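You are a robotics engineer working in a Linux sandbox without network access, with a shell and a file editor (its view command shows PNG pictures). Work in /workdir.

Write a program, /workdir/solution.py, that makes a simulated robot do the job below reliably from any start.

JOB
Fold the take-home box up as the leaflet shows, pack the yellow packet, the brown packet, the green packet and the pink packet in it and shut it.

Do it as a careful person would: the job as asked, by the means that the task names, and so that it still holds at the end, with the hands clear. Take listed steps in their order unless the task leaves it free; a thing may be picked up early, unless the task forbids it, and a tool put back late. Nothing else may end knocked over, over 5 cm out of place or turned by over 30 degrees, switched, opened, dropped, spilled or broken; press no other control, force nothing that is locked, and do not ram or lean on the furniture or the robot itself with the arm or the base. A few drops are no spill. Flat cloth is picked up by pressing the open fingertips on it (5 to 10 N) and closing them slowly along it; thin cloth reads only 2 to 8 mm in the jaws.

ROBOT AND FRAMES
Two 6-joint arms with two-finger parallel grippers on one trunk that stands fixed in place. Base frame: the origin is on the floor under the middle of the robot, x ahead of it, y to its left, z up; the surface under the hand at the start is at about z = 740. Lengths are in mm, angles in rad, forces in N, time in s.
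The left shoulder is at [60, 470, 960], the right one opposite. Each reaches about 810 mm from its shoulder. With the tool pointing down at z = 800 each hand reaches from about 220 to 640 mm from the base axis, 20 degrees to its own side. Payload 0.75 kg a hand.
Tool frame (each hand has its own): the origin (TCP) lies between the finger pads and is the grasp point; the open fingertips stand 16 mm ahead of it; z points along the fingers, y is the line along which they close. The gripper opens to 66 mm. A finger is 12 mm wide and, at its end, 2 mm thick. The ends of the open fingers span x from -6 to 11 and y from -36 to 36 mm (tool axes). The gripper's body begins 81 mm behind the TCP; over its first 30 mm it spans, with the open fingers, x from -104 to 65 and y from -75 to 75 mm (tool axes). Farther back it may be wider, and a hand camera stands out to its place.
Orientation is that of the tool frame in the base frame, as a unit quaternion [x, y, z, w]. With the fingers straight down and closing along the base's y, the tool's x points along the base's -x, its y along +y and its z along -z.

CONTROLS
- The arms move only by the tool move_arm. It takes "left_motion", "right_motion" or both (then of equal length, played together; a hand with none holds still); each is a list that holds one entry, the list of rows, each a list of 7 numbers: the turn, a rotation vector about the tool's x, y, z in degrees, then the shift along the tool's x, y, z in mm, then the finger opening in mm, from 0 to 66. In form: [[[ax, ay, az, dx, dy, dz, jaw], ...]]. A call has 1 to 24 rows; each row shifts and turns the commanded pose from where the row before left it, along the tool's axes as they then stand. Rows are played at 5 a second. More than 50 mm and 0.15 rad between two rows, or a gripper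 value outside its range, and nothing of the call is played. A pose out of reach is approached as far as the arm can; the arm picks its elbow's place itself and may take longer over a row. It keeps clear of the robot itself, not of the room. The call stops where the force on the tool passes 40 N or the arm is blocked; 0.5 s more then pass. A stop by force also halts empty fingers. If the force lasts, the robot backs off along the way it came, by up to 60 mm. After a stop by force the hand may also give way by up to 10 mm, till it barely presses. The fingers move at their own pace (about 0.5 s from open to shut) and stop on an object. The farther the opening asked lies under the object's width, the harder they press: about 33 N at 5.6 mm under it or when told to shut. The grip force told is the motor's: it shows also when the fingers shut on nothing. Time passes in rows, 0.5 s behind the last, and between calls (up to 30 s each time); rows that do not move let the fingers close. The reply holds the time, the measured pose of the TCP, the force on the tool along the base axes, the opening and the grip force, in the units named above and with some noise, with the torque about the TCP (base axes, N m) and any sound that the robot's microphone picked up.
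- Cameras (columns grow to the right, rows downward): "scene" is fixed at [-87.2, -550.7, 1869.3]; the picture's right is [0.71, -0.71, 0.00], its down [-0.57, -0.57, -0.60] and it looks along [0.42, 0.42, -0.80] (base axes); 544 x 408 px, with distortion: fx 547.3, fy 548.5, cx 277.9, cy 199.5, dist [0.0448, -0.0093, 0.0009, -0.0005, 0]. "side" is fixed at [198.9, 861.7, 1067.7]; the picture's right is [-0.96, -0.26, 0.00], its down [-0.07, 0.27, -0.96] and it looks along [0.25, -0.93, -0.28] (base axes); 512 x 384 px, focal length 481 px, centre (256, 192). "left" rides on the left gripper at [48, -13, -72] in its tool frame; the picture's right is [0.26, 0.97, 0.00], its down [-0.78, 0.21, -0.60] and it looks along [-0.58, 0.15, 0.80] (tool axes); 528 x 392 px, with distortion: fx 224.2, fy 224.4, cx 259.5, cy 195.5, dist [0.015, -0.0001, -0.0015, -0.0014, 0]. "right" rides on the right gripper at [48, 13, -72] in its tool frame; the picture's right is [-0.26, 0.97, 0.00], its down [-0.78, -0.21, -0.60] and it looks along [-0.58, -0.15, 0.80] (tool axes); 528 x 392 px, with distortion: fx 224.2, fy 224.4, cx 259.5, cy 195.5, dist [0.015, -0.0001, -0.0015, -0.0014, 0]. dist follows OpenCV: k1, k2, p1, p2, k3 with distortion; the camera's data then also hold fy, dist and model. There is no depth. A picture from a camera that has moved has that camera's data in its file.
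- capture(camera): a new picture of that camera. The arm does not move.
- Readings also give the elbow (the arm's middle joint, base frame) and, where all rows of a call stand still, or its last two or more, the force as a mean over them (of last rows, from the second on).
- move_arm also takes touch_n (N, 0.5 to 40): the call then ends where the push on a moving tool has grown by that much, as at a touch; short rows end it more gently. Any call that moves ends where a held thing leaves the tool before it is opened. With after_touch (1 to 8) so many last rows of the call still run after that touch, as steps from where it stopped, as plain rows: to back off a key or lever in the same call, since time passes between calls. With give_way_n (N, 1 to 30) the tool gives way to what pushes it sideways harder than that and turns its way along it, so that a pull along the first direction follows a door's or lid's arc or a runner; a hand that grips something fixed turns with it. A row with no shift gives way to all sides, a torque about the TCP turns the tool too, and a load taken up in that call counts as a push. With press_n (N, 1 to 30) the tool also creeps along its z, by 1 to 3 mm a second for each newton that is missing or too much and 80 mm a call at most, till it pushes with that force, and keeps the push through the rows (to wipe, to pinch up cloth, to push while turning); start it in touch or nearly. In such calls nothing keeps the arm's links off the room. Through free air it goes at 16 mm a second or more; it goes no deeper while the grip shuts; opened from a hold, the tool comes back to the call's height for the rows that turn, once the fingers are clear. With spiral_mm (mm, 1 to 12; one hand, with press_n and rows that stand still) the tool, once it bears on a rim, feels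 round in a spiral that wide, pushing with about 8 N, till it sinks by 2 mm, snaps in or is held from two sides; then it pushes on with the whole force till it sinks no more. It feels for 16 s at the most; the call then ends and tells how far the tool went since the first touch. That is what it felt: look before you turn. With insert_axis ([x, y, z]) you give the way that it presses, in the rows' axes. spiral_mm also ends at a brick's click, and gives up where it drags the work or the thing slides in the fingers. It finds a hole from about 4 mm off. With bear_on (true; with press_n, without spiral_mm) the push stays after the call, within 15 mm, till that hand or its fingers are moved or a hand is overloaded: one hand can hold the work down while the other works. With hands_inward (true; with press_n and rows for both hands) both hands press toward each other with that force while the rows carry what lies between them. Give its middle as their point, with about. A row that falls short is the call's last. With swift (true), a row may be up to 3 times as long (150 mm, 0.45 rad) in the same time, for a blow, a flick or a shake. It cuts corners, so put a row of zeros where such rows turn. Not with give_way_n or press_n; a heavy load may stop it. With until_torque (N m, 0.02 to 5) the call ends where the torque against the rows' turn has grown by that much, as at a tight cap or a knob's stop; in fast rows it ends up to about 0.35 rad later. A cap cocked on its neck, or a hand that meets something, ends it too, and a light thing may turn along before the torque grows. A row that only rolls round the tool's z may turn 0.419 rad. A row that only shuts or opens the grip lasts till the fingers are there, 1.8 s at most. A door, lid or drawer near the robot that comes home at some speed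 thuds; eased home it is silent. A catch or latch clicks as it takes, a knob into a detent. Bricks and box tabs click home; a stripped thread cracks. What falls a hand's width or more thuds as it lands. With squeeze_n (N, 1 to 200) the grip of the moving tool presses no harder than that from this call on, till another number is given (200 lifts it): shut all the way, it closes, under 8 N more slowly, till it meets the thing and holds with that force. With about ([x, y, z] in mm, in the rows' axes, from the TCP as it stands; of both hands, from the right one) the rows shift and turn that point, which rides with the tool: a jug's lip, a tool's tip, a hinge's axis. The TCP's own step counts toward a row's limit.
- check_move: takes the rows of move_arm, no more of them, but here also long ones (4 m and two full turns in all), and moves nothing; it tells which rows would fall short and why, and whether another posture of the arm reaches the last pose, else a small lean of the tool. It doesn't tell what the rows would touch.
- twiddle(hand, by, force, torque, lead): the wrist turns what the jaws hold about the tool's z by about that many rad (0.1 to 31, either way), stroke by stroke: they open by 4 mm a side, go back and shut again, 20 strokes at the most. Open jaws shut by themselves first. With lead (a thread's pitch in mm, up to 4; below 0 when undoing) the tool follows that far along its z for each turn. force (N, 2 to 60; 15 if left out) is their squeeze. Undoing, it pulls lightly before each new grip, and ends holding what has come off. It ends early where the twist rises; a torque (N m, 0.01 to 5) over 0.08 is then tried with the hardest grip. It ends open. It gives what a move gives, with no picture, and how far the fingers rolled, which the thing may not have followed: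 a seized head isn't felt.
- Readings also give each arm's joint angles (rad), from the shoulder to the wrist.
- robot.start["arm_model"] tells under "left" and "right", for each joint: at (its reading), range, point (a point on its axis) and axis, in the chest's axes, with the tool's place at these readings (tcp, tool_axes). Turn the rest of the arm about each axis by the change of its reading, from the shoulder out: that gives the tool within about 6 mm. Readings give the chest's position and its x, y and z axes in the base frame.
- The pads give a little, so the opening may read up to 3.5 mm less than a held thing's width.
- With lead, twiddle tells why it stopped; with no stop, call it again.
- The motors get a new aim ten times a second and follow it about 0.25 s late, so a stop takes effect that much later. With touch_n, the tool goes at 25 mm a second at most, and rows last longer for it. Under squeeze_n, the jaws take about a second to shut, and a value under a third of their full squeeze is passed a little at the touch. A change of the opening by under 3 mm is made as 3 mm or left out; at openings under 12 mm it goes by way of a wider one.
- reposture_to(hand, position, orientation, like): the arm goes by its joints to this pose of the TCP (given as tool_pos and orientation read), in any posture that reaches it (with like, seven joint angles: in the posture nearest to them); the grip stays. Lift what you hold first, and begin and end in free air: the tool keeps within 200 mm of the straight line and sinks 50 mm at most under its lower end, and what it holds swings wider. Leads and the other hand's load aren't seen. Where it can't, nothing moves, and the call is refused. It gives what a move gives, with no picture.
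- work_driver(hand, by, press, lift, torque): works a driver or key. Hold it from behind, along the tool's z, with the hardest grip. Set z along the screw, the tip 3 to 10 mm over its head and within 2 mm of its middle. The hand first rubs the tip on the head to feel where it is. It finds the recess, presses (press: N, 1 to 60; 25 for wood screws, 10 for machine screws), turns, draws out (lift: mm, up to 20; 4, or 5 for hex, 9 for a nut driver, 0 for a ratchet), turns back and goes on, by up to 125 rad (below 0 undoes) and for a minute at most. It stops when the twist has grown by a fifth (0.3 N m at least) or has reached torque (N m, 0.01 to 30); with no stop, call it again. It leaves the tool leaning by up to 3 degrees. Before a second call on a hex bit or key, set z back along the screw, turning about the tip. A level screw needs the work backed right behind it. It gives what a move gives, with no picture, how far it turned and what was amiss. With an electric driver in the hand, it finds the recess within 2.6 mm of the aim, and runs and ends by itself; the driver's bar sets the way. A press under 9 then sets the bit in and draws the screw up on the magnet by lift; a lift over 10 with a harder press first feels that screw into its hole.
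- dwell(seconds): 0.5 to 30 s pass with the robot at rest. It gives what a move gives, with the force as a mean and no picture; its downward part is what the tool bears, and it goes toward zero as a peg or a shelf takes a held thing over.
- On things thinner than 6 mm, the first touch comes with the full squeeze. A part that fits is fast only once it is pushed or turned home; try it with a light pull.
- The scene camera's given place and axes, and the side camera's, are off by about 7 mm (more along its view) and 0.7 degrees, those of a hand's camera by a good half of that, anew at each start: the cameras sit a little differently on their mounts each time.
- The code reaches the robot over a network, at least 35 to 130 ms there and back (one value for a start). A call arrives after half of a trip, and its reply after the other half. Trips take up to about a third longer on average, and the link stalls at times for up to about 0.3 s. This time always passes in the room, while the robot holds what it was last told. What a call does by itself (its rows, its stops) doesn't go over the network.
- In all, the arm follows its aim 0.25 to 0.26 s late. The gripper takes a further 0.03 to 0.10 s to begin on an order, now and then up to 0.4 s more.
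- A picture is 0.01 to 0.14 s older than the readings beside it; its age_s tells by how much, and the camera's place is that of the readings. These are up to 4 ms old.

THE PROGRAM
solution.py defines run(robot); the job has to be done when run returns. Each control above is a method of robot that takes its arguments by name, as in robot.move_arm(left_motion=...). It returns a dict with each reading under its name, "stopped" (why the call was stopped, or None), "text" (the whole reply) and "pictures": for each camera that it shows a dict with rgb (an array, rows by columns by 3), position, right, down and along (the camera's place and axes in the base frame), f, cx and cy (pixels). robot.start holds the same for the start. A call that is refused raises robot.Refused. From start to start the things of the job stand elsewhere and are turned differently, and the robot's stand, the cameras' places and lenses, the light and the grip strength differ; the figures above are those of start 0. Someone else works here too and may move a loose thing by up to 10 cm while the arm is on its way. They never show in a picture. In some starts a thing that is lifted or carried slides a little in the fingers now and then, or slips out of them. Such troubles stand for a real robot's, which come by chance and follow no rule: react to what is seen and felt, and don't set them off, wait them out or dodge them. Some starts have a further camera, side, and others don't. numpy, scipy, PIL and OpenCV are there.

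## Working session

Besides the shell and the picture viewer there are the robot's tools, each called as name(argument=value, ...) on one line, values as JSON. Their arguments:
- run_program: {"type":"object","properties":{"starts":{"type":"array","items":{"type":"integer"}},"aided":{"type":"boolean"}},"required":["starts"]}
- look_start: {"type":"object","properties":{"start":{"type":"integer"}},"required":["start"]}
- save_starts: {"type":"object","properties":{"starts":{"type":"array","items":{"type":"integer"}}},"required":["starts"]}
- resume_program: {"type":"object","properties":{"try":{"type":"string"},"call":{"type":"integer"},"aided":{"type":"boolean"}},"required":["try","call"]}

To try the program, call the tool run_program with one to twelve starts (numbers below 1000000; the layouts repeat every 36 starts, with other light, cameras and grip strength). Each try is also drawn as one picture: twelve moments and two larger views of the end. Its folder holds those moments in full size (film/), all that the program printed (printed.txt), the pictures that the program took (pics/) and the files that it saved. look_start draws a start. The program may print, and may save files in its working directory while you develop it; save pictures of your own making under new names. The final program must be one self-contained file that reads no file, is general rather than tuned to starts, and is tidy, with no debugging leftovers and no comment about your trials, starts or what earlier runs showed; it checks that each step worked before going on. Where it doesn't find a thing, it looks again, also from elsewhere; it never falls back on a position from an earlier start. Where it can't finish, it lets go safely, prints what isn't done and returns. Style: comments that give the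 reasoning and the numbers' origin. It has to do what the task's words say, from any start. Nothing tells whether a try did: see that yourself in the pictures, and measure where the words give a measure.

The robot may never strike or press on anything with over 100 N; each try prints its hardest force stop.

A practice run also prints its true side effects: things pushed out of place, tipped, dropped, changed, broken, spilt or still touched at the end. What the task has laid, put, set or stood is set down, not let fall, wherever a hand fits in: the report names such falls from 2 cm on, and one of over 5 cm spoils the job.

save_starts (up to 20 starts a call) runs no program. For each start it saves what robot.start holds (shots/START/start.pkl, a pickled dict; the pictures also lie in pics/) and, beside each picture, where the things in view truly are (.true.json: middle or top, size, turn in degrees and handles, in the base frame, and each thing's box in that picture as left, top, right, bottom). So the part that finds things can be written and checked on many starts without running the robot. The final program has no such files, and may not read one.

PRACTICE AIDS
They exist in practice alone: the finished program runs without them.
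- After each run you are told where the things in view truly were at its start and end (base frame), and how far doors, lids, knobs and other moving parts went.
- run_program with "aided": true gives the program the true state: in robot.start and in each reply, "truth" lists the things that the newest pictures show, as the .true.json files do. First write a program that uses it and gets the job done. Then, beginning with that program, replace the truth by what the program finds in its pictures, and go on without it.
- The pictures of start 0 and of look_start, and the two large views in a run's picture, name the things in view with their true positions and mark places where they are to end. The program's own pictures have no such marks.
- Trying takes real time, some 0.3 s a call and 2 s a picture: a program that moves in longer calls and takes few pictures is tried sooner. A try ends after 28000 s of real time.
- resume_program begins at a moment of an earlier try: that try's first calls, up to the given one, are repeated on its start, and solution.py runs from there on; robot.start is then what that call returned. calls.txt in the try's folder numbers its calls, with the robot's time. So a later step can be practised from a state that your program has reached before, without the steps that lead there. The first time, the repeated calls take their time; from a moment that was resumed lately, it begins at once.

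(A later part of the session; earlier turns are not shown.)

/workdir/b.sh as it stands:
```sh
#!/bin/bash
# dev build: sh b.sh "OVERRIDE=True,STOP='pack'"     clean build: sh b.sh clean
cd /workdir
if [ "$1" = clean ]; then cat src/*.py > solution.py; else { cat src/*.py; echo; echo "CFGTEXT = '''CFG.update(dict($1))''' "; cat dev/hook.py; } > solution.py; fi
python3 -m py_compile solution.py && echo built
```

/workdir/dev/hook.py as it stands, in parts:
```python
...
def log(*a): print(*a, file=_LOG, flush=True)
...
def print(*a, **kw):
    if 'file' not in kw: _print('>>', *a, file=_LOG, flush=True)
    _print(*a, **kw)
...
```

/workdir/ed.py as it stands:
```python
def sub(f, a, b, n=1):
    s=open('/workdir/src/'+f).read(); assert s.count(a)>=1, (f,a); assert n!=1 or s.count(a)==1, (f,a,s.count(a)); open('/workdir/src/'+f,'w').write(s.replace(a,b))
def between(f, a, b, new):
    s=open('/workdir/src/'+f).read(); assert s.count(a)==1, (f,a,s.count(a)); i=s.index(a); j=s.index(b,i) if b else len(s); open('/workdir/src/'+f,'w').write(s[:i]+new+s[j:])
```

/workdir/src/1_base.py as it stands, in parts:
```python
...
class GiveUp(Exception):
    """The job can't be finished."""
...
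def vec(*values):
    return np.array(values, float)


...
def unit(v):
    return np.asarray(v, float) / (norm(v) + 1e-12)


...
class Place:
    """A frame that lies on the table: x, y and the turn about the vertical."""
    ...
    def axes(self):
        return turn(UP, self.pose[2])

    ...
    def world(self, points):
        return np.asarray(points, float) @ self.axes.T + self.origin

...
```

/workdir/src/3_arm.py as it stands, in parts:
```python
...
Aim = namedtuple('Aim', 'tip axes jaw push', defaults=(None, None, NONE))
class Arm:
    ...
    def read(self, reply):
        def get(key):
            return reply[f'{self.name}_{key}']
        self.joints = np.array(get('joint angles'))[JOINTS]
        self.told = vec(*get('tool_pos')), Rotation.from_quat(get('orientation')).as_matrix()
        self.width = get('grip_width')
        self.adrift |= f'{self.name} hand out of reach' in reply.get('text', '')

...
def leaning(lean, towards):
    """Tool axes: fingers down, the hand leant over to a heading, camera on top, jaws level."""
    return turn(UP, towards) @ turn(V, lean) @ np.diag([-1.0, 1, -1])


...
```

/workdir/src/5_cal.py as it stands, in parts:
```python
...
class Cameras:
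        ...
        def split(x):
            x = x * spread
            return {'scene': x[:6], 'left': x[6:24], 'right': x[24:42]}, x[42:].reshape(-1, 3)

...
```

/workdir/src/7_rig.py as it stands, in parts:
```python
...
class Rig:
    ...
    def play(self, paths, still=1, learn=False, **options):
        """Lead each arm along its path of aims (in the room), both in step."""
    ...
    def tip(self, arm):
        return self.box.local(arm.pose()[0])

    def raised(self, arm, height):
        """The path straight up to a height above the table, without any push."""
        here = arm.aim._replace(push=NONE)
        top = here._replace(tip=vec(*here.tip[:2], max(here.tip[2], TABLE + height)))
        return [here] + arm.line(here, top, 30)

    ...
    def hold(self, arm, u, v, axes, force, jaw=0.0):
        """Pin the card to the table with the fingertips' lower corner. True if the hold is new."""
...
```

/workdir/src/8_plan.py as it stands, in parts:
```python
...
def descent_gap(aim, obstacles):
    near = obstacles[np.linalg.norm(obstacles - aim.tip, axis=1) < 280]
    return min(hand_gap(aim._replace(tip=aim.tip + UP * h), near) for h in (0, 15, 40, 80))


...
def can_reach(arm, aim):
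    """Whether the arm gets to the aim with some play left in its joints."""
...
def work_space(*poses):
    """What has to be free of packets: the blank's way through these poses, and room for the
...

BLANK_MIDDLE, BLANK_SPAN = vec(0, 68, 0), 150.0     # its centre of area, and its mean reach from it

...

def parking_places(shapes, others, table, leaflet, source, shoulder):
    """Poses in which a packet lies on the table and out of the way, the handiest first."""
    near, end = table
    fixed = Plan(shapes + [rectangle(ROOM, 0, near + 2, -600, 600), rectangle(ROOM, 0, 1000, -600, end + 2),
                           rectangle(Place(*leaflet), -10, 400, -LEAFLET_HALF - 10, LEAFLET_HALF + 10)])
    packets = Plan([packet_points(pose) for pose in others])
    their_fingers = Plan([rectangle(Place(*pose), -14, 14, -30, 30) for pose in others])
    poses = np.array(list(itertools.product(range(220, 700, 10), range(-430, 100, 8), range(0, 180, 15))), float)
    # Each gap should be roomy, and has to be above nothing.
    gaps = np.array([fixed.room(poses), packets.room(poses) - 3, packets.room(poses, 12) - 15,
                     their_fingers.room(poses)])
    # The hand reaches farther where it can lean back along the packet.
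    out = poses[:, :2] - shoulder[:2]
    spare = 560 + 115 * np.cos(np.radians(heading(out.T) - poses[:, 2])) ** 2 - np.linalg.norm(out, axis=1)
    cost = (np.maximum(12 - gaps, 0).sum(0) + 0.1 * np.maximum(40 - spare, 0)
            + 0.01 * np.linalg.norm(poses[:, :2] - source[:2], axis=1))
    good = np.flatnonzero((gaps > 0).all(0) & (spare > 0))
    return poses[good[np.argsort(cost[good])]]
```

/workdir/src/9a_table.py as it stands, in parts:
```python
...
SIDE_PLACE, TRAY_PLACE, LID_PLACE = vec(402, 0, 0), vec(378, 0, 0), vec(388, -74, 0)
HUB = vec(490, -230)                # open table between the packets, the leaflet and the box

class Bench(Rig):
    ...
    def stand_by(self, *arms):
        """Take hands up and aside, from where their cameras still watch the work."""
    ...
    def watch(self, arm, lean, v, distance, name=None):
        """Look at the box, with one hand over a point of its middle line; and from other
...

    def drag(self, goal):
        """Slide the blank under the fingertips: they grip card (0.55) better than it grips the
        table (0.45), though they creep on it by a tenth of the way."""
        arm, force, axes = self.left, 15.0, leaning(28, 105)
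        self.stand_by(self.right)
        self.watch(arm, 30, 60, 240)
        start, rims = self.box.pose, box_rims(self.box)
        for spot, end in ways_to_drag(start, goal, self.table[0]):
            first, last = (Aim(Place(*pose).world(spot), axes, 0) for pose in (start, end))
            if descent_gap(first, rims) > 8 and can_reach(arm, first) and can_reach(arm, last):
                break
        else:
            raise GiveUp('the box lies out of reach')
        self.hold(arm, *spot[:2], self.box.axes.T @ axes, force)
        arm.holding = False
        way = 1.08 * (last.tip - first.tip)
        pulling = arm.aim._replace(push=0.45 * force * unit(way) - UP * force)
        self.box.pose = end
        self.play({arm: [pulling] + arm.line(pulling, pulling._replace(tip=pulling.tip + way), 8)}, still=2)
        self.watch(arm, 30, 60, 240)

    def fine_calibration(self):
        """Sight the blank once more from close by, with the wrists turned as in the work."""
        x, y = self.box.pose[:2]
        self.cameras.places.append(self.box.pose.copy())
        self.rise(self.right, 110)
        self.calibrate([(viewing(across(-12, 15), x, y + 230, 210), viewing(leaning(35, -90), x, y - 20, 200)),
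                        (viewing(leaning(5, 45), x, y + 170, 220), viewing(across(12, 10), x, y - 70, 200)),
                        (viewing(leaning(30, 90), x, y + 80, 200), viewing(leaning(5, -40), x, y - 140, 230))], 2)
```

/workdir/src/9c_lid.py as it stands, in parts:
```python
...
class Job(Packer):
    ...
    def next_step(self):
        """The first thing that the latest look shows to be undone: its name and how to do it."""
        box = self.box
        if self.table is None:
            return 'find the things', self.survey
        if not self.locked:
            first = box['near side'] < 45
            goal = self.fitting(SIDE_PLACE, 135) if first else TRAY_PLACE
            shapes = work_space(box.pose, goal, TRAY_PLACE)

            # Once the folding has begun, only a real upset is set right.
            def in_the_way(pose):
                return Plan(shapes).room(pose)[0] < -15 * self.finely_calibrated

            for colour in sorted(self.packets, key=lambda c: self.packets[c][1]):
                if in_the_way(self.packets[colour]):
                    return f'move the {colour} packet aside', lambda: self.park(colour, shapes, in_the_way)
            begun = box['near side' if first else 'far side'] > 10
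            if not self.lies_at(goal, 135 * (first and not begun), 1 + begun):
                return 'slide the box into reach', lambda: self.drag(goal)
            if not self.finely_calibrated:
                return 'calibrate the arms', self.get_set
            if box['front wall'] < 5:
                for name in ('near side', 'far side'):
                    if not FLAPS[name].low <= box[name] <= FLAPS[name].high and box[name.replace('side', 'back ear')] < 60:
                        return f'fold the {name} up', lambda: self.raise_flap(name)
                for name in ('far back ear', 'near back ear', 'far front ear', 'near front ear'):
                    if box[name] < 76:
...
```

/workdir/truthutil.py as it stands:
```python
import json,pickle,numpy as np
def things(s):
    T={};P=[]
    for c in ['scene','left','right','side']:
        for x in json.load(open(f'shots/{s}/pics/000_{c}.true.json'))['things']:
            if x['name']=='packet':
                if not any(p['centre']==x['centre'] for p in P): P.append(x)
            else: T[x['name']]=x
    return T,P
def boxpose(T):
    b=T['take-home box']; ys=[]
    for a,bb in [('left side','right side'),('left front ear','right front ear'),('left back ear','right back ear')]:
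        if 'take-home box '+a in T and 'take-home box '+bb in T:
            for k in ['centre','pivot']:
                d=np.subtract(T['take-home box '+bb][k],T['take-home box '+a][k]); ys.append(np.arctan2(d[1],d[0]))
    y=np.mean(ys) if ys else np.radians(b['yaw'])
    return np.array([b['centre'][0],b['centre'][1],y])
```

View /workdir/v/m.png

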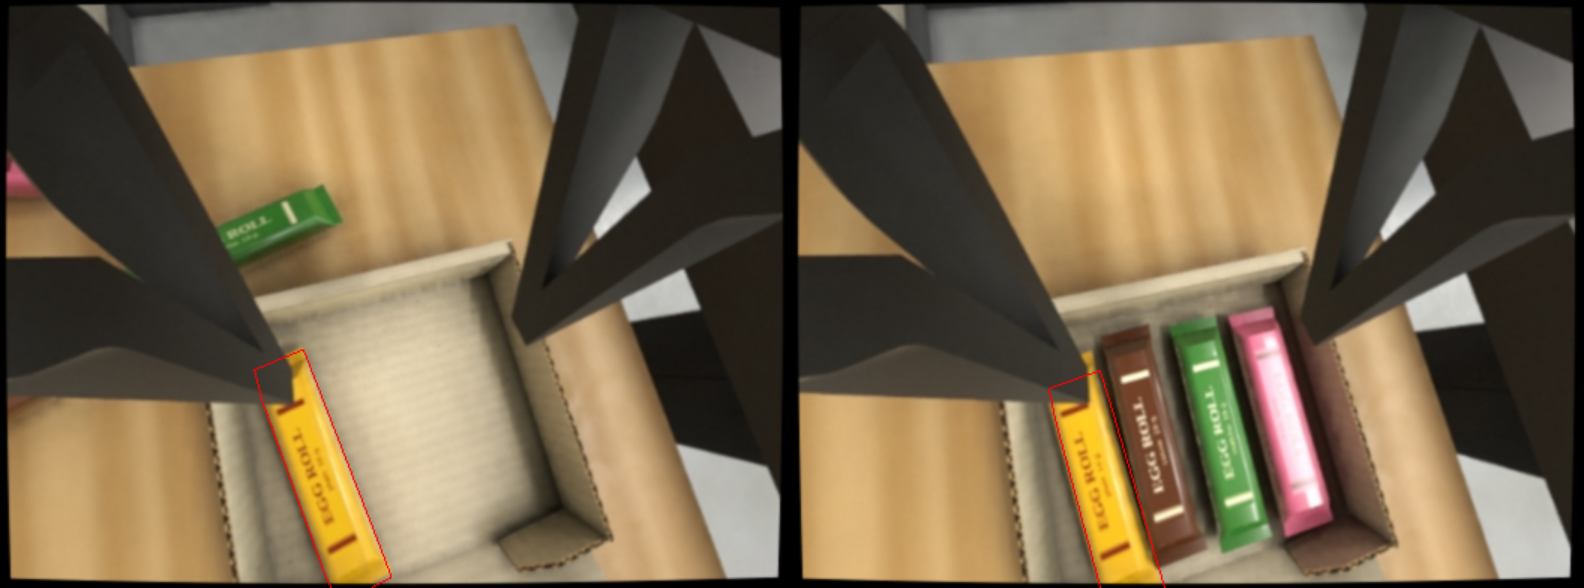

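```bash
cd /workdir; cat > t25.py <<'E'
import re,glob,sys,numpy as np,pickle
np.set_printoptions(suppress=True,precision=1,linewidth=200)
D=[]
for d in sorted(sum((glob.glob(f'runs/{a}_start*') for a in sys.argv[1:]),[])):
    L=open(d+'/log.txt').read().split('\n')
    for i,l in enumerate(L):
        if ' drag:' in l:
            j=i
            while 'LOOK' not in L[j]: j-=1
            k=i
            while k<len(L) and 'LOOK' not in L[k]: k+=1
            if k==len(L) or ' drag:' in L[i+1]: continue
            num=lambda s: np.array(s.split(),float)
            def pose(l):
                m=re.search(r'cpu\S+ \[(.*?)\] err\[(.*?)\]',l); return num(m[1])
            h=[x for x in L[j:i] if ' hold:' in x][-1]
            m=re.search(r'L\[(.*?)\]d\[(.*?)\]F\[(.*?)\]',h); m2=re.search(r'L\[(.*?)\]d\[(.*?)\]F\[(.*?)\]',l)
            st=[x for x in L[:i] if x.startswith('STEP')]
            D.append((d,pose(L[j]),pose(L[k]),num(m[1]),num(m2[1]),num(m2[2]),num(m2[3])))
            print(d[5:],pose(L[j]),'->',pose(L[k]),'spot',m[1],'F',m[3],'| end',m2[1],'d',m2[2],'F',m2[3])
pickle.dump(D,open('drag.pkl','wb'))
E
python3 t25.py 064
```

```text
064_start1 [490.5 179.6  22.3] -> [411.5  -1.9  15.5] spot 9 -12 4 F 5 -5 12 | end 1 -24 1 d -3 2 -4 F -0 9 14
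064_start1 [411.9  -1.9  15.6] -> [353.6 -42.1   7.2] spot 61 -49 2 F 5 -12 13 | end 46 -55 1 d -10 0 -4 F 2 5 9
064_start1 [353.6 -42.    7.2] -> [414.9  -2.6   5.2] spot 8 120 3 F 4 -4 10 | end 16 124 2 d -0 2 -3 F -8 -0 16
064_start1 [414.8  -2.7   5.2] -> [388.9   5.1   1.9] spot -60 -50 2 F 4 -7 15 | end -69 -47 1 d -8 4 -4 F 7 -6 6
064_start1 [388.9   5.4   1.9] -> [403.2  -1.2   1.3] spot 61 90 3 F 4 -5 12 | end 64 91 3 d 1 3 -2 F -8 6 12
064_start10 [477.1 150.    2.7] -> [405.3  -7.1  -0.3] spot -19 9 5 F 5 -3 14 | end -26 -3 6 d -1 0 0 F 1 10 16
064_start10 [407.   -7.2  -0.2] -> [373.   -0.4  -0.2] spot -50 79 6 F 2 -4 17 | end -58 79 6 d -7 -0 1 F 6 -3 8
064_start11 [339.4 132.5   0.9] -> [402.8  -4.4   2.3] spot 41 -22 4 F 6 -6 14 | end 47 -31 5 d 2 2 -1 F -5 9 12
064_start11 [400.4  -7.4   2.1] -> [373.2   2.9   1.1] spot -38 38 4 F 3 -7 14 | end -46 40 5 d -5 0 -1 F 6 -5 6
064_start12 [409.2 103.1  -3.3] -> [408.6   8.8  -1.9] spot -20 -31 3 F 5 -5 11 | end -24 -40 2 d -5 -0 -3 F -2 8 10
064_start12 [408.5   9.5  -1.8] -> [369.3  -4.8  -1. ] spot -50 68 5 F 5 -4 12 | end -60 66 6 d -9 -2 1 F 6 -1 6
064_start13 [482.7 162.   10.9] -> [403.9  -9.8   5.2] spot -0 7 5 F 5 -5 13 | end -8 -5 5 d -3 -1 -0 F -1 9 13
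064_start13 [403.8  -9.9   5.2] -> [423.    5.9   3.9] spot -59 199 5 F 5 -5 16 | end -57 201 5 d 0 1 -0 F -9 -2 18
064_start13 [423.    5.9   3.9] -> [397.5  -2.    1.8] spot 9 -50 4 F 3 -5 17 | end -0 -52 5 d -10 0 -1 F 9 -3 8
064_start13 [397.6  -2.    1.8] -> [412.9  -0.5   1.5] spot 50 131 5 F 4 -3 17 | end 53 132 5 d 1 4 -0 F -11 2 16
064_start13 [411.2  -2.8   1.4] -> [373.3  -1.1   0.3] spot -31 50 6 F 3 -4 16 | end -38 50 6 d -7 1 1 F 8 -2 10
064_start14 [361.9  72.  -25.1] -> [434.6 -37.8 -14.6] spot -59 -50 4 F 4 -3 12 | end -52 -58 3 d 1 3 -2 F -6 10 14
064_start14 [434.3 -37.7 -14.7] -> [377.3   2.   -8.1] spot 2 170 4 F 6 -3 12 | end -9 175 5 d -4 3 -1 F 7 -4 6
064_start14 [377.4   1.9  -8.2] -> [420.4   9.1  -4.9] spot 62 -48 4 F 7 -9 14 | end 68 -43 3 d 4 7 -2 F -12 3 16
064_start14 [420.5   8.9  -4.9] -> [391.5  -4.2  -2.3] spot -60 121 4 F 4 -4 18 | end -68 119 4 d -7 2 -1 F 6 -1 7
064_start14 [391.3  -3.9  -2.3] -> [406.8   6.1  -1. ] spot 64 -21 4 F 6 -8 13 | end 68 -15 4 d 6 6 -2 F -10 2 13
064_start15 [437.3 149.   25. ] -> [423.2 -34.1  19.2] spot 60 8 5 F 3 -5 17 | end 59 -6 4 d -1 -1 -1 F -4 10 15
064_start15 [423.4 -33.6  19.4] -> [472.6  22.6  10.8] spot -59 239 5 F 2 -6 12 | end -50 246 5 d 2 1 -0 F -8 -3 16
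064_start15 [472.5  22.2  10.8] -> [404.3  -1.7   6.4] spot -11 -31 4 F 4 -7 16 | end -24 -33 5 d -10 -0 -1 F 7 -2 8
064_start15 [404.3  -1.3   6.5] -> [433.4  -3.5   4.3] spot 60 199 5 F -0 -0 16 | end 66 201 5 d 2 3 0 F -9 3 16
064_start15 [433.2  -3.6   4.4] -> [409.3   3.3   2.1] spot -60 -50 5 F 5 -7 15 | end -67 -47 5 d -7 4 -1 F 8 -5 8
064_start4 [409.6  21.9 -12.3] -> [380.8  -5.4  -4.5] spot -60 250 4 F 5 -2 12 | end -69 245 6 d -5 -1 1 F 7 1 6
064_start4 [380.5  -5.5  -4.4] -> [405.9   5.8  -3.4] spot 61 -2 4 F 9 -9 14 | end 64 3 3 d 1 3 -2 F -10 2 16
064_start4 [407.    6.6  -3.2] -> [370.3  -3.3  -1.9] spot -59 87 6 F 3 -4 16 | end -68 86 6 d -6 -2 1 F 6 -1 6
064_start5 [418.4  38.1 -18.9] -> [371.6  -5.8  -8.1] spot -55 239 4 F 5 -1 13 | end -71 233 5 d -4 -2 -0 F 6 1 4
064_start5 [371.6  -5.7  -8.1] -> [411.7   0.3  -5.6] spot 50 -49 5 F 8 -8 17 | end 53 -48 5 d -1 2 -0 F -11 3 17
064_start5 [411.7   0.   -5.6] -> [392.1  -7.3  -3. ] spot -59 197 4 F 1 0 14 | end -66 194 5 d -5 -5 -0 F 6 -0 6
064_start5 [392.1  -7.2  -3. ] -> [409.1   2.6  -2.3] spot 61 -2 5 F 1 -4 14 | end 63 -1 5 d 1 -0 -1 F -9 1 16
064_start5 [408.    1.9  -2.3] -> [370.2  -1.3  -1.7] spot -39 88 6 F 5 -5 14 | end -49 89 6 d -7 0 1 F 6 -1 7
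```

```bash
cd /workdir; ls dev; cat src/2_box.py; sed -n '/def shift/,$p' src/9b_fold.py; cat t24.py
```

```text
arm.py
b2.py
base.py
e1.py
e10.py
e11.py
e12.py
e13.py
e14.py
e15.py
e16.py
e17.py
e18.py
e19.py
e2.py
e3.py
e4.py
e5.py
e6.py
e7.py
e8.py
e9.py
geo.py
hook.py
kin.py
mkcal.py
pre1.py
pre2.py
pre3.py
vis0.py
# ------------------------------------------------------------------------------------- the box
# The blank's measures are taken from pictures of it. The card is 3 mm thick and creases about
# its middle plane. "Near" and "far" are as seen from the robot.

CARD = 3.0
MID = CARD / 2
Panel = namedtuple('Panel', 'parent crease out length outline cuts')


def blank_panels():
    """Each panel: its parent, a point on its crease, the way it lies from there when flat, how
    far it reaches, its (convex) outline in the flat blank and the lines along which it is cut."""
    panels = {}

    def add(name, parent, crease, out, outline, cut, more=()):
        outline = np.array(outline, float)
        cuts = [(outline[i], outline[(i + 1) % len(outline)]) for i in cut]
        cuts += [(vec(*a), vec(*b)) for a, b in more]
        length = ((outline - crease) @ out[:2]).max()
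        panels[name] = Panel(parent, vec(*crease, MID), out, length, outline, cuts)

    def strip(v0, half0, v1, half1):
        return [(-half0, v0), (half0, v0), (half1, v1), (-half1, v1)]

    add('base', None, (0, 0), V, strip(-86.5, 91.5, 86.5, 91.5), ())
    for s, hand in ((-1, 'near'), (1, 'far')):
        def flip(*points):
            return [(s * u, v) for u, v in points]
        side = hand + ' side'
        add(side, 'base', (s * 91.5, 0), s * U,
            flip((91.5, -83.2), (135, -83.2), (135, 83.2), (91.5, 83.2)), [1])
        add(hand + ' front ear', side, (s * 113.5, -83.2), -V,
            flip((94.3, -83.2), (94.3, -138.7), (123.3, -138.7), (133, -119.3), (133, -83.2)),
            [1, 2, 3])
        add(hand + ' back ear', side, (s * 113.5, 83.2), V,
            flip((94.3, 83.2), (94.3, 133.4), (123.3, 133.4), (133, 114), (133, 83.2)), [1, 2, 3])
    add('front wall', 'base', (0, -86.5), -V, strip(-86.5, 91.5, -129.6, 91.5), [1, 3])
    add('wall top', 'front wall', (0, -129.6), -V, strip(-129.6, 88.8, -136.3, 88.3), ())
    add('inner wall', 'wall top', (0, -136.3), -V, strip(-136.3, 88.3, -176.2, 85.6), [1, 3],
        [((a, v), (b, v)) for a, b, v in ((-85.6, -67.5, -176.2), (-65, -34, -179.1),
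                                          (-31.5, 31.5, -176.2), (34, 65, -179.1),
                                          (67.5, 85.6, -176.2))])
    add('back wall', 'base', (0, 86.5), V, strip(86.5, 91.5, 129.8, 91.5), [1, 3])
    add('lid', 'back wall', (0, 129.8), V, strip(129.8, 86.8, 293, 86.8), ())
    for s, hand in ((-1, 'near'), (1, 'far')):
        curve = ((86.8, 135.7), (93, 136.8), (101, 143), (111, 154.5), (121, 174), (121, 272),
                 (86.8, 285))
        add(hand + ' wing', 'lid', (s * 86.8, 220), s * U, [(s * u, v) for u, v in curve],
            [1, 2, 3, 4, 5])
    add('flap', 'lid', (0, 293), V, strip(293, 81.7, 328, 69.3), [1, 2, 3])
    return panels


PANELS = blank_panels()
NAMES = list(PANELS)
STATE = 3 + len(NAMES) - 1          # unknowns: the place, and an angle for all but the base
PARENT = np.array([NAMES.index(panel.parent or 'base') for panel in PANELS.values()])
CREASE = np.array([panel.crease for panel in PANELS.values()])
HINGE = np.array([np.cross(panel.out, UP) for panel in PANELS.values()])
# CARRIES[a, b]: panel b turns with the crease of panel a. No chain is longer than three creases.
CARRIES = np.array([[a in (b, PARENT[b], PARENT[PARENT[b]], 0) for b in range(len(NAMES))]
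                    for a in range(len(NAMES))])
SLOTS = [((s * 31.5, v), (s * 68, v), way) for s in (-1, 1) for v, way in ((-82.1, 1), (-77.6, -1))]
MARK_SPACING = 5.0


class Box(Place):
    """Where the box lies, and the angle of each crease (0 is flat, 90 is as in the shut box)."""

    def __init__(self, x, y, yaw):
        super().__init__(x, y, yaw)
        self.angles = np.zeros(len(NAMES))

    def __getitem__(self, name):
        return self.angles[NAMES.index(name)]

    def __setitem__(self, name, angle):
        self.angles[NAMES.index(name)] = angle

    def frames(self):
        """For each panel the rotation and shift that take it from the flat blank to the room."""
        turns = Rotation.from_rotvec(HINGE * np.radians(self.angles)[:, None]).as_matrix()
        shifts = CREASE - np.einsum('pij,pj->pi', turns, CREASE)
        turns[0], shifts[0] = self.axes, self.origin
        for k, parent in list(enumerate(PARENT))[1:]:
            turns[k], shifts[k] = turns[parent] @ turns[k], turns[parent] @ shifts[k] + shifts[parent]
        return turns, shifts

    def outlines(self):
        return [np.c_[panel.outline, np.full(len(panel.outline), MID)] @ axes.T + shift
                for panel, axes, shift in zip(PANELS.values(), *self.frames())]


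def fences():
    """Each panel's outline as eight half planes: a point is within if point @ out < at."""
    outs, ats = np.zeros((len(NAMES), 2, 8)), np.ones((len(NAMES), 1, 8))
    for k, panel in enumerate(PANELS.values()):
        for i, (a, b) in enumerate(zip(panel.outline, np.roll(panel.outline, -1, axis=0))):
            outs[k, :, i] = outward(a, b, panel)
            ats[k, 0, i] = a @ outs[k, :, i]
    return outs, ats


def outward(a, b, panel):
    out = unit([b[1] - a[1], a[0] - b[0]])
    return out * np.sign(out @ (a - panel.outline.mean(0)))


def edge_marks():
    """Points along the cut edges and creases: place, outward way, panel, and whether it is cut."""
    marks = []

    def add(a, b, out, panel, cut):
        length = norm(b - a)
        count = max(1, round((length - 4) / MARK_SPACING))
        for k in range(count):
            point = a + (b - a) * (2 + (k + 0.5) / count * (length - 4)) / length
            marks.append((vec(*point, MID), vec(*out, 0), NAMES.index(panel), cut))

    for name, panel in PANELS.items():
        for a, b in panel.cuts:
            add(a, b, outward(a, b, panel), name, True)
        if panel.parent:
            root = [p for p in panel.outline if abs((p - panel.crease[:2]) @ panel.out[:2]) < 0.1]
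            add(root[0], root[-1], -panel.out[:2], name, False)
    for a, b, way in SLOTS:
        add(vec(*a), vec(*b), (0, way), 'base', True)
    return [np.array(column) for column in zip(*marks)]


MARK_AT, MARK_OUT, MARK_PANEL, MARK_CUT = edge_marks()
FENCE_OUT, FENCE_AT = fences()
    def shift(self, goal):
        """Slide the tray by its front wall."""
        arm, grip = self.right, vec(0, -83, 30)
        self.rise(arm, 70)
        self.fly({arm: Aim(grip + UP * 40, across(0, 12), 30)})
        self.go(arm, grip, step=20, learn=True)
        self.grip(arm, 0)
        self.stand_by(self.left)
        self.box.pose = goal.copy()
        self.go(arm, Aim(grip, across(0, 12)), step=15, still=2)
        self.grip(arm, 26)
        self.watch(arm, 30, -20, 240)
from lib import *
from truthutil import *
import sys
for G in (130,150,175):
  out=[]
  for s in range(36):
    pose=boxpose(things(s)[0])*[1,1,57.3]; p0=np.round(pose); goal=vec(402,0,0); n=0; log=[]
    while n<5 and not (abs(pose-goal)<[12,14,5]).all():
        spot,end=ways_to_drag(pose,goal,205 if pose[0]<430 else 290)[0]
        way=Place(*end).world(spot)-Place(*pose).world(spot)
        for k in range(100):
            P=Place(*pose); r=P.axes@(spot-BLANK_MIDDLE); d=way/100
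            w=np.cross(r,d)[2]/(G*G+r@r); c=P.world(BLANK_MIDDLE)+d-w*np.cross(UP,r)
            yaw=pose[2]+np.degrees(w); o=c-turn(UP,yaw)@BLANK_MIDDLE; pose=vec(o[0],o[1],yaw)
        n+=1; log.append((spot[:2].astype(int).tolist(),np.round(pose).astype(int).tolist()))
    out.append(n)
    if G==150: print(s,p0,log)
  print(G,out)
```

```bash
cd /workdir; cat src/3_arm.py; cat ed.py
```

```text
# ------------------------------------------------------------------------------------ the arms
# The robot's readings are some mm and degrees off, and its joints are soft and stick. So each
# arm has a model that is calibrated from pictures, and its commands are led on by what the
# joints will lag. A wanted push is made by commanding as far beyond as the joints give under it.

JOINTS = [0, 1, 3, 4, 5, 6]         # the third of the seven readings belongs to no real joint
OPEN = 66.0
TIP = vec(3.5, 0, 16)               # middle of the fingertips in the tool frame, found by touch
TIP_HALF = 5.0                      # half the width of a fingertip
STIFFNESS = vec(145, 300, 296, 54, 90, 10)      # N m / rad, from pressing on the table
# Calibration: offsets of the six joints, shift and turn of the camera on its mount, shift and
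# turn of the arm's foot. The spreads follow the errors that the robot's description gives.
ARM_SPREAD = np.repeat([0.02, 0.05, 3.0, 0.007, 2.0, 0.003], 3)

# Where the fingertips are to be, how the tool is turned, the opening and the push on the work.
Aim = namedtuple('Aim', 'tip axes jaw push', defaults=(None, None, NONE))


class Arm:
    def __init__(self, name, start):
        model, chest = start['arm_model'][name], vec(*start['chest position'])
        self.name = name
        self.zero = np.array(model['at'])[JOINTS]
        self.axis = np.array([unit(model['axis'][j]) for j in JOINTS])
        self.pivot = np.array(model['point'])[JOINTS] + chest
        self.limits = np.array(model['range'])[JOINTS] + [0.03, -0.03]
        self.limits[2, 0] = 0.45    # a straighter elbow gains no reach, and may bend the wrong way
        self.home = model['tcp'] + chest, squared(model['tool_axes'])
        self.calibration = np.zeros(18)
        self.lag = np.zeros(6)      # learnt on top of the friction model
        self.jaw = OPEN
        self.holding = False        # keeps the senses, so that friction doesn't eat the push
        self.adrift = False         # the robot has cut the command short, by an unknown amount
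        self.read(start)
        self.halt()

    def read(self, reply):
        def get(key):
            return reply[f'{self.name}_{key}']
        self.joints = np.array(get('joint angles'))[JOINTS]
        self.told = vec(*get('tool_pos')), Rotation.from_quat(get('orientation')).as_matrix()
        self.width = get('grip_width')
        self.adrift |= f'{self.name} hand out of reach' in reply.get('text', '')

    def halt(self):
        """At the start and after a stop, the robot's command is where the arm stands."""
        self.command, self.adrift = self.told, False
        self.lifting = False        # takes the shoulder's friction as spent downwards
        if not self.holding or norm(self.pose()[0] - self.aim.tip) > 10:
            self.wanted = self.joints
            self.aim = Aim(*self.pose(), self.jaw)
            self.sense = np.zeros(6)        # the way in which each joint last moved
            self.holding = False

    def chain(self, joints):
        """The TCP and tool axes as the robot reckons them, with the joints' axes and pivots."""
        turned, shift, axes, pivots = np.eye(3), NONE, [], []
        for axis, pivot, angle in zip(self.axis, self.pivot, joints - self.zero):
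            axes.append(turned @ axis)
            pivots.append(turned @ pivot + shift)
            turned = turned @ rot(axis * angle)
            shift = pivots[-1] - turned @ pivot
        return turned @ self.home[0] + shift, turned @ self.home[1], np.array(axes), np.array(pivots)

    def pose(self, joints=None, calibration=None):
        """Where the fingertips truly are and how the tool is turned."""
        c = self.calibration if calibration is None else calibration
        tcp, axes = self.chain((self.joints if joints is None else joints) + c[:6])[:2]
        foot = rot(c[15:])
        return foot @ (tcp + axes @ TIP - self.pivot[0]) + self.pivot[0] + c[12:15], foot @ axes

    def solve(self, aim, joints):
        """The joint angles for an aim, near the given ones, and by how many mm they miss it."""
        c = self.calibration
        foot = rot(c[15:])
        axes = foot.T @ aim.axes
        tcp = foot.T @ (aim.tip - self.pivot[0] - c[12:15]) + self.pivot[0] - axes @ TIP
        for _ in range(30):
            here, turned, spin, pivots = self.chain(joints + c[:6])
            error = np.r_[tcp - here, 200 * logrot(axes @ turned.T)]    # 200 mm: the hand's length
            if norm(error) < 0.03:
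                break
            slope = np.vstack([np.cross(spin, here - pivots).T, 200 * spin.T])
            damping = np.eye(6) * (4 + 0.05 * error @ error)
            step = np.linalg.solve(slope.T @ slope + damping, slope.T @ error)
            joints, before = np.clip(joints + step, *self.limits.T), joints
            if norm(joints - before) < 2e-5:
                break
        return joints, norm(error)

    def posture(self, aim):
        """As solve, but from afar: elbow up, forearm unrolled and wrist bent down."""
        swing = np.radians(heading(aim.tip - self.pivot[0]) - heading(self.home[0] - self.pivot[0]))
        seed = vec(self.zero[0] + self.axis[0, 2] * swing, 0.7, 1.3, 0, 0.9, 0)
        axes = self.chain(seed)[1]
        seed[5] = np.radians(heading(axes.T @ aim.axes[:, 0])) * np.sign(self.axis[5] @ self.home[1][:, 2])
        return self.solve(aim, np.clip(seed, *self.limits.T))

    def line(self, start, end, step):
        """Aims along the straight way, at most `step` mm and 0.11 rad apart."""
        spin = logrot(start.axes.T @ end.axes)
        count = int(max(norm(end.tip - start.tip) / step, norm(spin) / 0.11)) + 1
        return [Aim(start.tip + (end.tip - start.tip) * t, start.axes @ rot(spin * t),
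                    start.jaw + (end.jaw - start.jaw) * t, start.push + (end.push - start.push) * t)
                for t in np.arange(1, count + 1) / count]

    def swing(self, end):
        """Aims along the straight way, with the tool turned as the joints take it most simply."""
        start, first, last = self.aim, self.wanted, self.posture(end)[0]
        turned = [self.chain(first + (last - first) * t)[1] for t in np.linspace(0, 1, 9)]
        spin = 8 * max(norm(logrot(a.T @ b)) for a, b in zip(turned, turned[1:]))
        count = int(max(norm(end.tip - start.tip) / 44, spin / 0.135, max(abs(last - first)) / 0.16)) + 1
        return [Aim(start.tip + (end.tip - start.tip) * t, self.pose(first + (last - first) * t)[1],
                    start.jaw + (end.jaw - start.jaw) * t) for t in np.arange(1, count) / count] + [end]

    def friction(self, joints):
        """The middle and half the width of the band in which each joint sticks (rad), measured by
        moving it to and fro. The shoulder's band grows with the weight that it holds out."""
        tcp, _, _, pivots = self.chain(joints)
        out = [norm((point - pivots[0])[:2]) / 1000 for point in (pivots[2], pivots[4], tcp)]
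        load = 0.8 * out[0] + out[1] + 0.4 * out[2]
        return (vec(0, 14.7 - 27.5 * load, -4, 0, 3.4, 0) / 1000 + self.lag,
                vec(2.9, 7.8 + 14.5 * load, 6.4, 4.7, 3.5, 3.5) / 1000)

    def give(self, joints, push):
        tcp, axes, spin, pivots = self.chain(joints)
        return np.cross(spin, tcp + axes @ TIP - pivots) @ push / 1000 / STIFFNESS

    def rows(self, path):
        """For each aim of the path, the rows of move_arm that lead to it."""
        rows, joints = [], self.joints
        last = joints + self.give(joints, self.aim.push)
        for aim in path:
            joints = self.solve(aim, joints)[0]
            loaded = joints + self.give(joints, aim.push)
            if not self.holding:
                change = loaded - last
                self.sense = np.where(abs(change) > 1e-5, np.clip(change / 0.001, -1, 1), self.sense)
            if self.lifting:
                self.sense[1] = 1
            middle, half = self.friction(loaded)
            (tcp, axes), last = self.command, loaded
            self.command = self.chain(loaded + middle + half * self.sense)[:2]
            shift, spin = self.command[0] - tcp, logrot(axes.T @ self.command[1])
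            count = int(max(norm(shift) / 49, norm(spin) / 0.147)) + 1      # a row's limits
            rows.append([[*np.degrees(spin / count), *(shift / count @ axes @ rot(spin * k / count)),
                          np.clip(aim.jaw, 0, OPEN)] for k in range(count)])
            self.aim, self.jaw, self.wanted = aim, aim.jaw, joints
        return rows

    def learn(self):
        """After a move in free air, what the joints still lack is lag that the model missed;
        unless the command was cut short, which then shows by where they are."""
        if self.adrift:
            middle, half = self.friction(self.joints)
            self.command, self.adrift = self.chain(self.joints + middle + half * self.sense)[:2], False
        else:
            self.lag += 0.8 * np.clip(self.wanted - self.joints, -0.02, 0.02) * (abs(self.sense) > 0.99)


def leaning(lean, towards):
    """Tool axes: fingers down, the hand leant over to a heading, camera on top, jaws level."""
    return turn(UP, towards) @ turn(V, lean) @ np.diag([-1.0, 1, -1])


def across(lean, outward=10):
    """Tool axes: jaws closing along v and the fingers pointing that far to +v and to +u."""
    return turn(U, lean) @ turn(V, -outward) @ np.diag([-1.0, 1, -1])


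def finger(axes, side, jaw, corner=False):
    """From the middle of the fingertips to the one on the given side, or to its lower corner."""
    low = -TIP_HALF * np.sign(axes[2, 0]) * (corner and abs(axes[2, 0]) > 0.03)
    return axes @ vec(low, np.sign(axes[:, 1] @ side) * jaw / 2, 0)
def sub(f, a, b, n=1):
    s=open('/workdir/src/'+f).read(); assert s.count(a)>=1, (f,a); assert n!=1 or s.count(a)==1, (f,a,s.count(a)); open('/workdir/src/'+f,'w').write(s.replace(a,b))
def between(f, a, b, new):
    s=open('/workdir/src/'+f).read(); assert s.count(a)==1, (f,a,s.count(a)); i=s.index(a); j=s.index(b,i) if b else len(s); open('/workdir/src/'+f,'w').write(s[:i]+new+s[j:])
```

```bash
cd /workdir; python3 - <<'E'
from ed import sub, between
between('8_plan.py','BLANK_MIDDLE, BLANK_SPAN','def parking_places','''def halfway(pose, goal):
    """Where the left hand leaves a blank that it has fetched into the right one's reach: hardly
    turned, and with its middle (at v = 68) in line with the goal."""
    return vec(goal[0] + 68 * np.sin(np.radians(pose[2])), min(pose[1], goal[1] + 70), pose[2])


''')
between('9a_table.py','    def drag(self, goal):','    def fine_calibration','''    def drag(self, goal):
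        """Slide the blank under the shut fingertips, which grip card (0.55) better than it grips
        the table (0.45). It takes two hands, far apart, to turn it."""
        force, leans = 15.0, {self.left: leaning(28, 105), self.right: leaning(35, -115)}
        self.stand_by(self.right)
        self.watch(self.left, 30, 60, 240)
        start, obstacles = self.box.pose, self.obstacles()

        def stroke(arm, spots, end):
            for v in spots:
                first, last = (Aim(Place(*pose).world(V * v), leans[arm], 0) for pose in (start, end))
                if (descent_gap(first, obstacles) > 6 and first.tip[0] > self.table[0] + 20
                        and can_reach(arm, first) and can_reach(arm, last)):
                    return v, last.tip
            return None

        end = goal
        strokes = {self.left: stroke(self.left, (230, 190, 150), end),
                   self.right: stroke(self.right, (-108, -60, -20), end)}
        if start[1] > FETCH_BEYOND or not all(strokes.values()):
            end = halfway(start, goal)      # pulled from ahead of its middle, it trails truly
            strokes = {self.left: stroke(self.left, (-40, 0, 40, 80), end)}
        if not all(strokes.values()):
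            raise GiveUp('the box lies out of reach')
        for arm, (v, _) in strokes.items():
            self.hold(arm, 0, v, self.box.axes.T @ leans[arm], force)
            arm.holding = False
        self.box.pose = end.copy()
        for part in range(3):       # the later parts make up for what the soft arms lag
            ways = {arm: (tip - arm.pose()[0]) * [1, 1, 0] for arm, (_, tip) in strokes.items()}
            longest = max(map(norm, ways.values()))
            if longest < 4:
                break
            steps = np.linspace(0, 1, int(longest / 8) + 2)
            self.play({arm: [arm.aim._replace(tip=arm.aim.tip + way * t,
                                              push=arm.aim.push + 0.3 * force * unit(way) * (part == 0))
                             for t in steps] for arm, way in ways.items()}, still=2)
        self.play({arm: self.raised(arm, 75) for arm in strokes}, still=0)
        self.stand_by(self.right)
        self.watch(self.left, 30, 60, 240)

''')
sub('9a_table.py','HUB = vec(490, -230) ','FETCH_BEYOND = 100.0                # at a greater y the blank is too far off for the right hand\nHUB = vec(490, -230) ')
sub('9c_lid.py',"shapes = work_space(box.pose, goal, TRAY_PLACE)","fetched = [halfway(box.pose, goal)] * bool(box.pose[1] > FETCH_BEYOND)\n            shapes = work_space(box.pose, *fetched, goal, TRAY_PLACE)")
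sub('9c_lid.py',"return 'slide the box into reach', lambda","return f'slide the {\"blank\" if first else \"box\"} into reach', lambda")
E
grep -n "def unit" -A4 src/1_base.py; sh b.sh "MAX=5,STOP='calibrate'"
```

```text
39:def unit(v):
40-    return np.asarray(v, float) / (norm(v) + 1e-12)
41-
42-
43-def rot(w):
built
```

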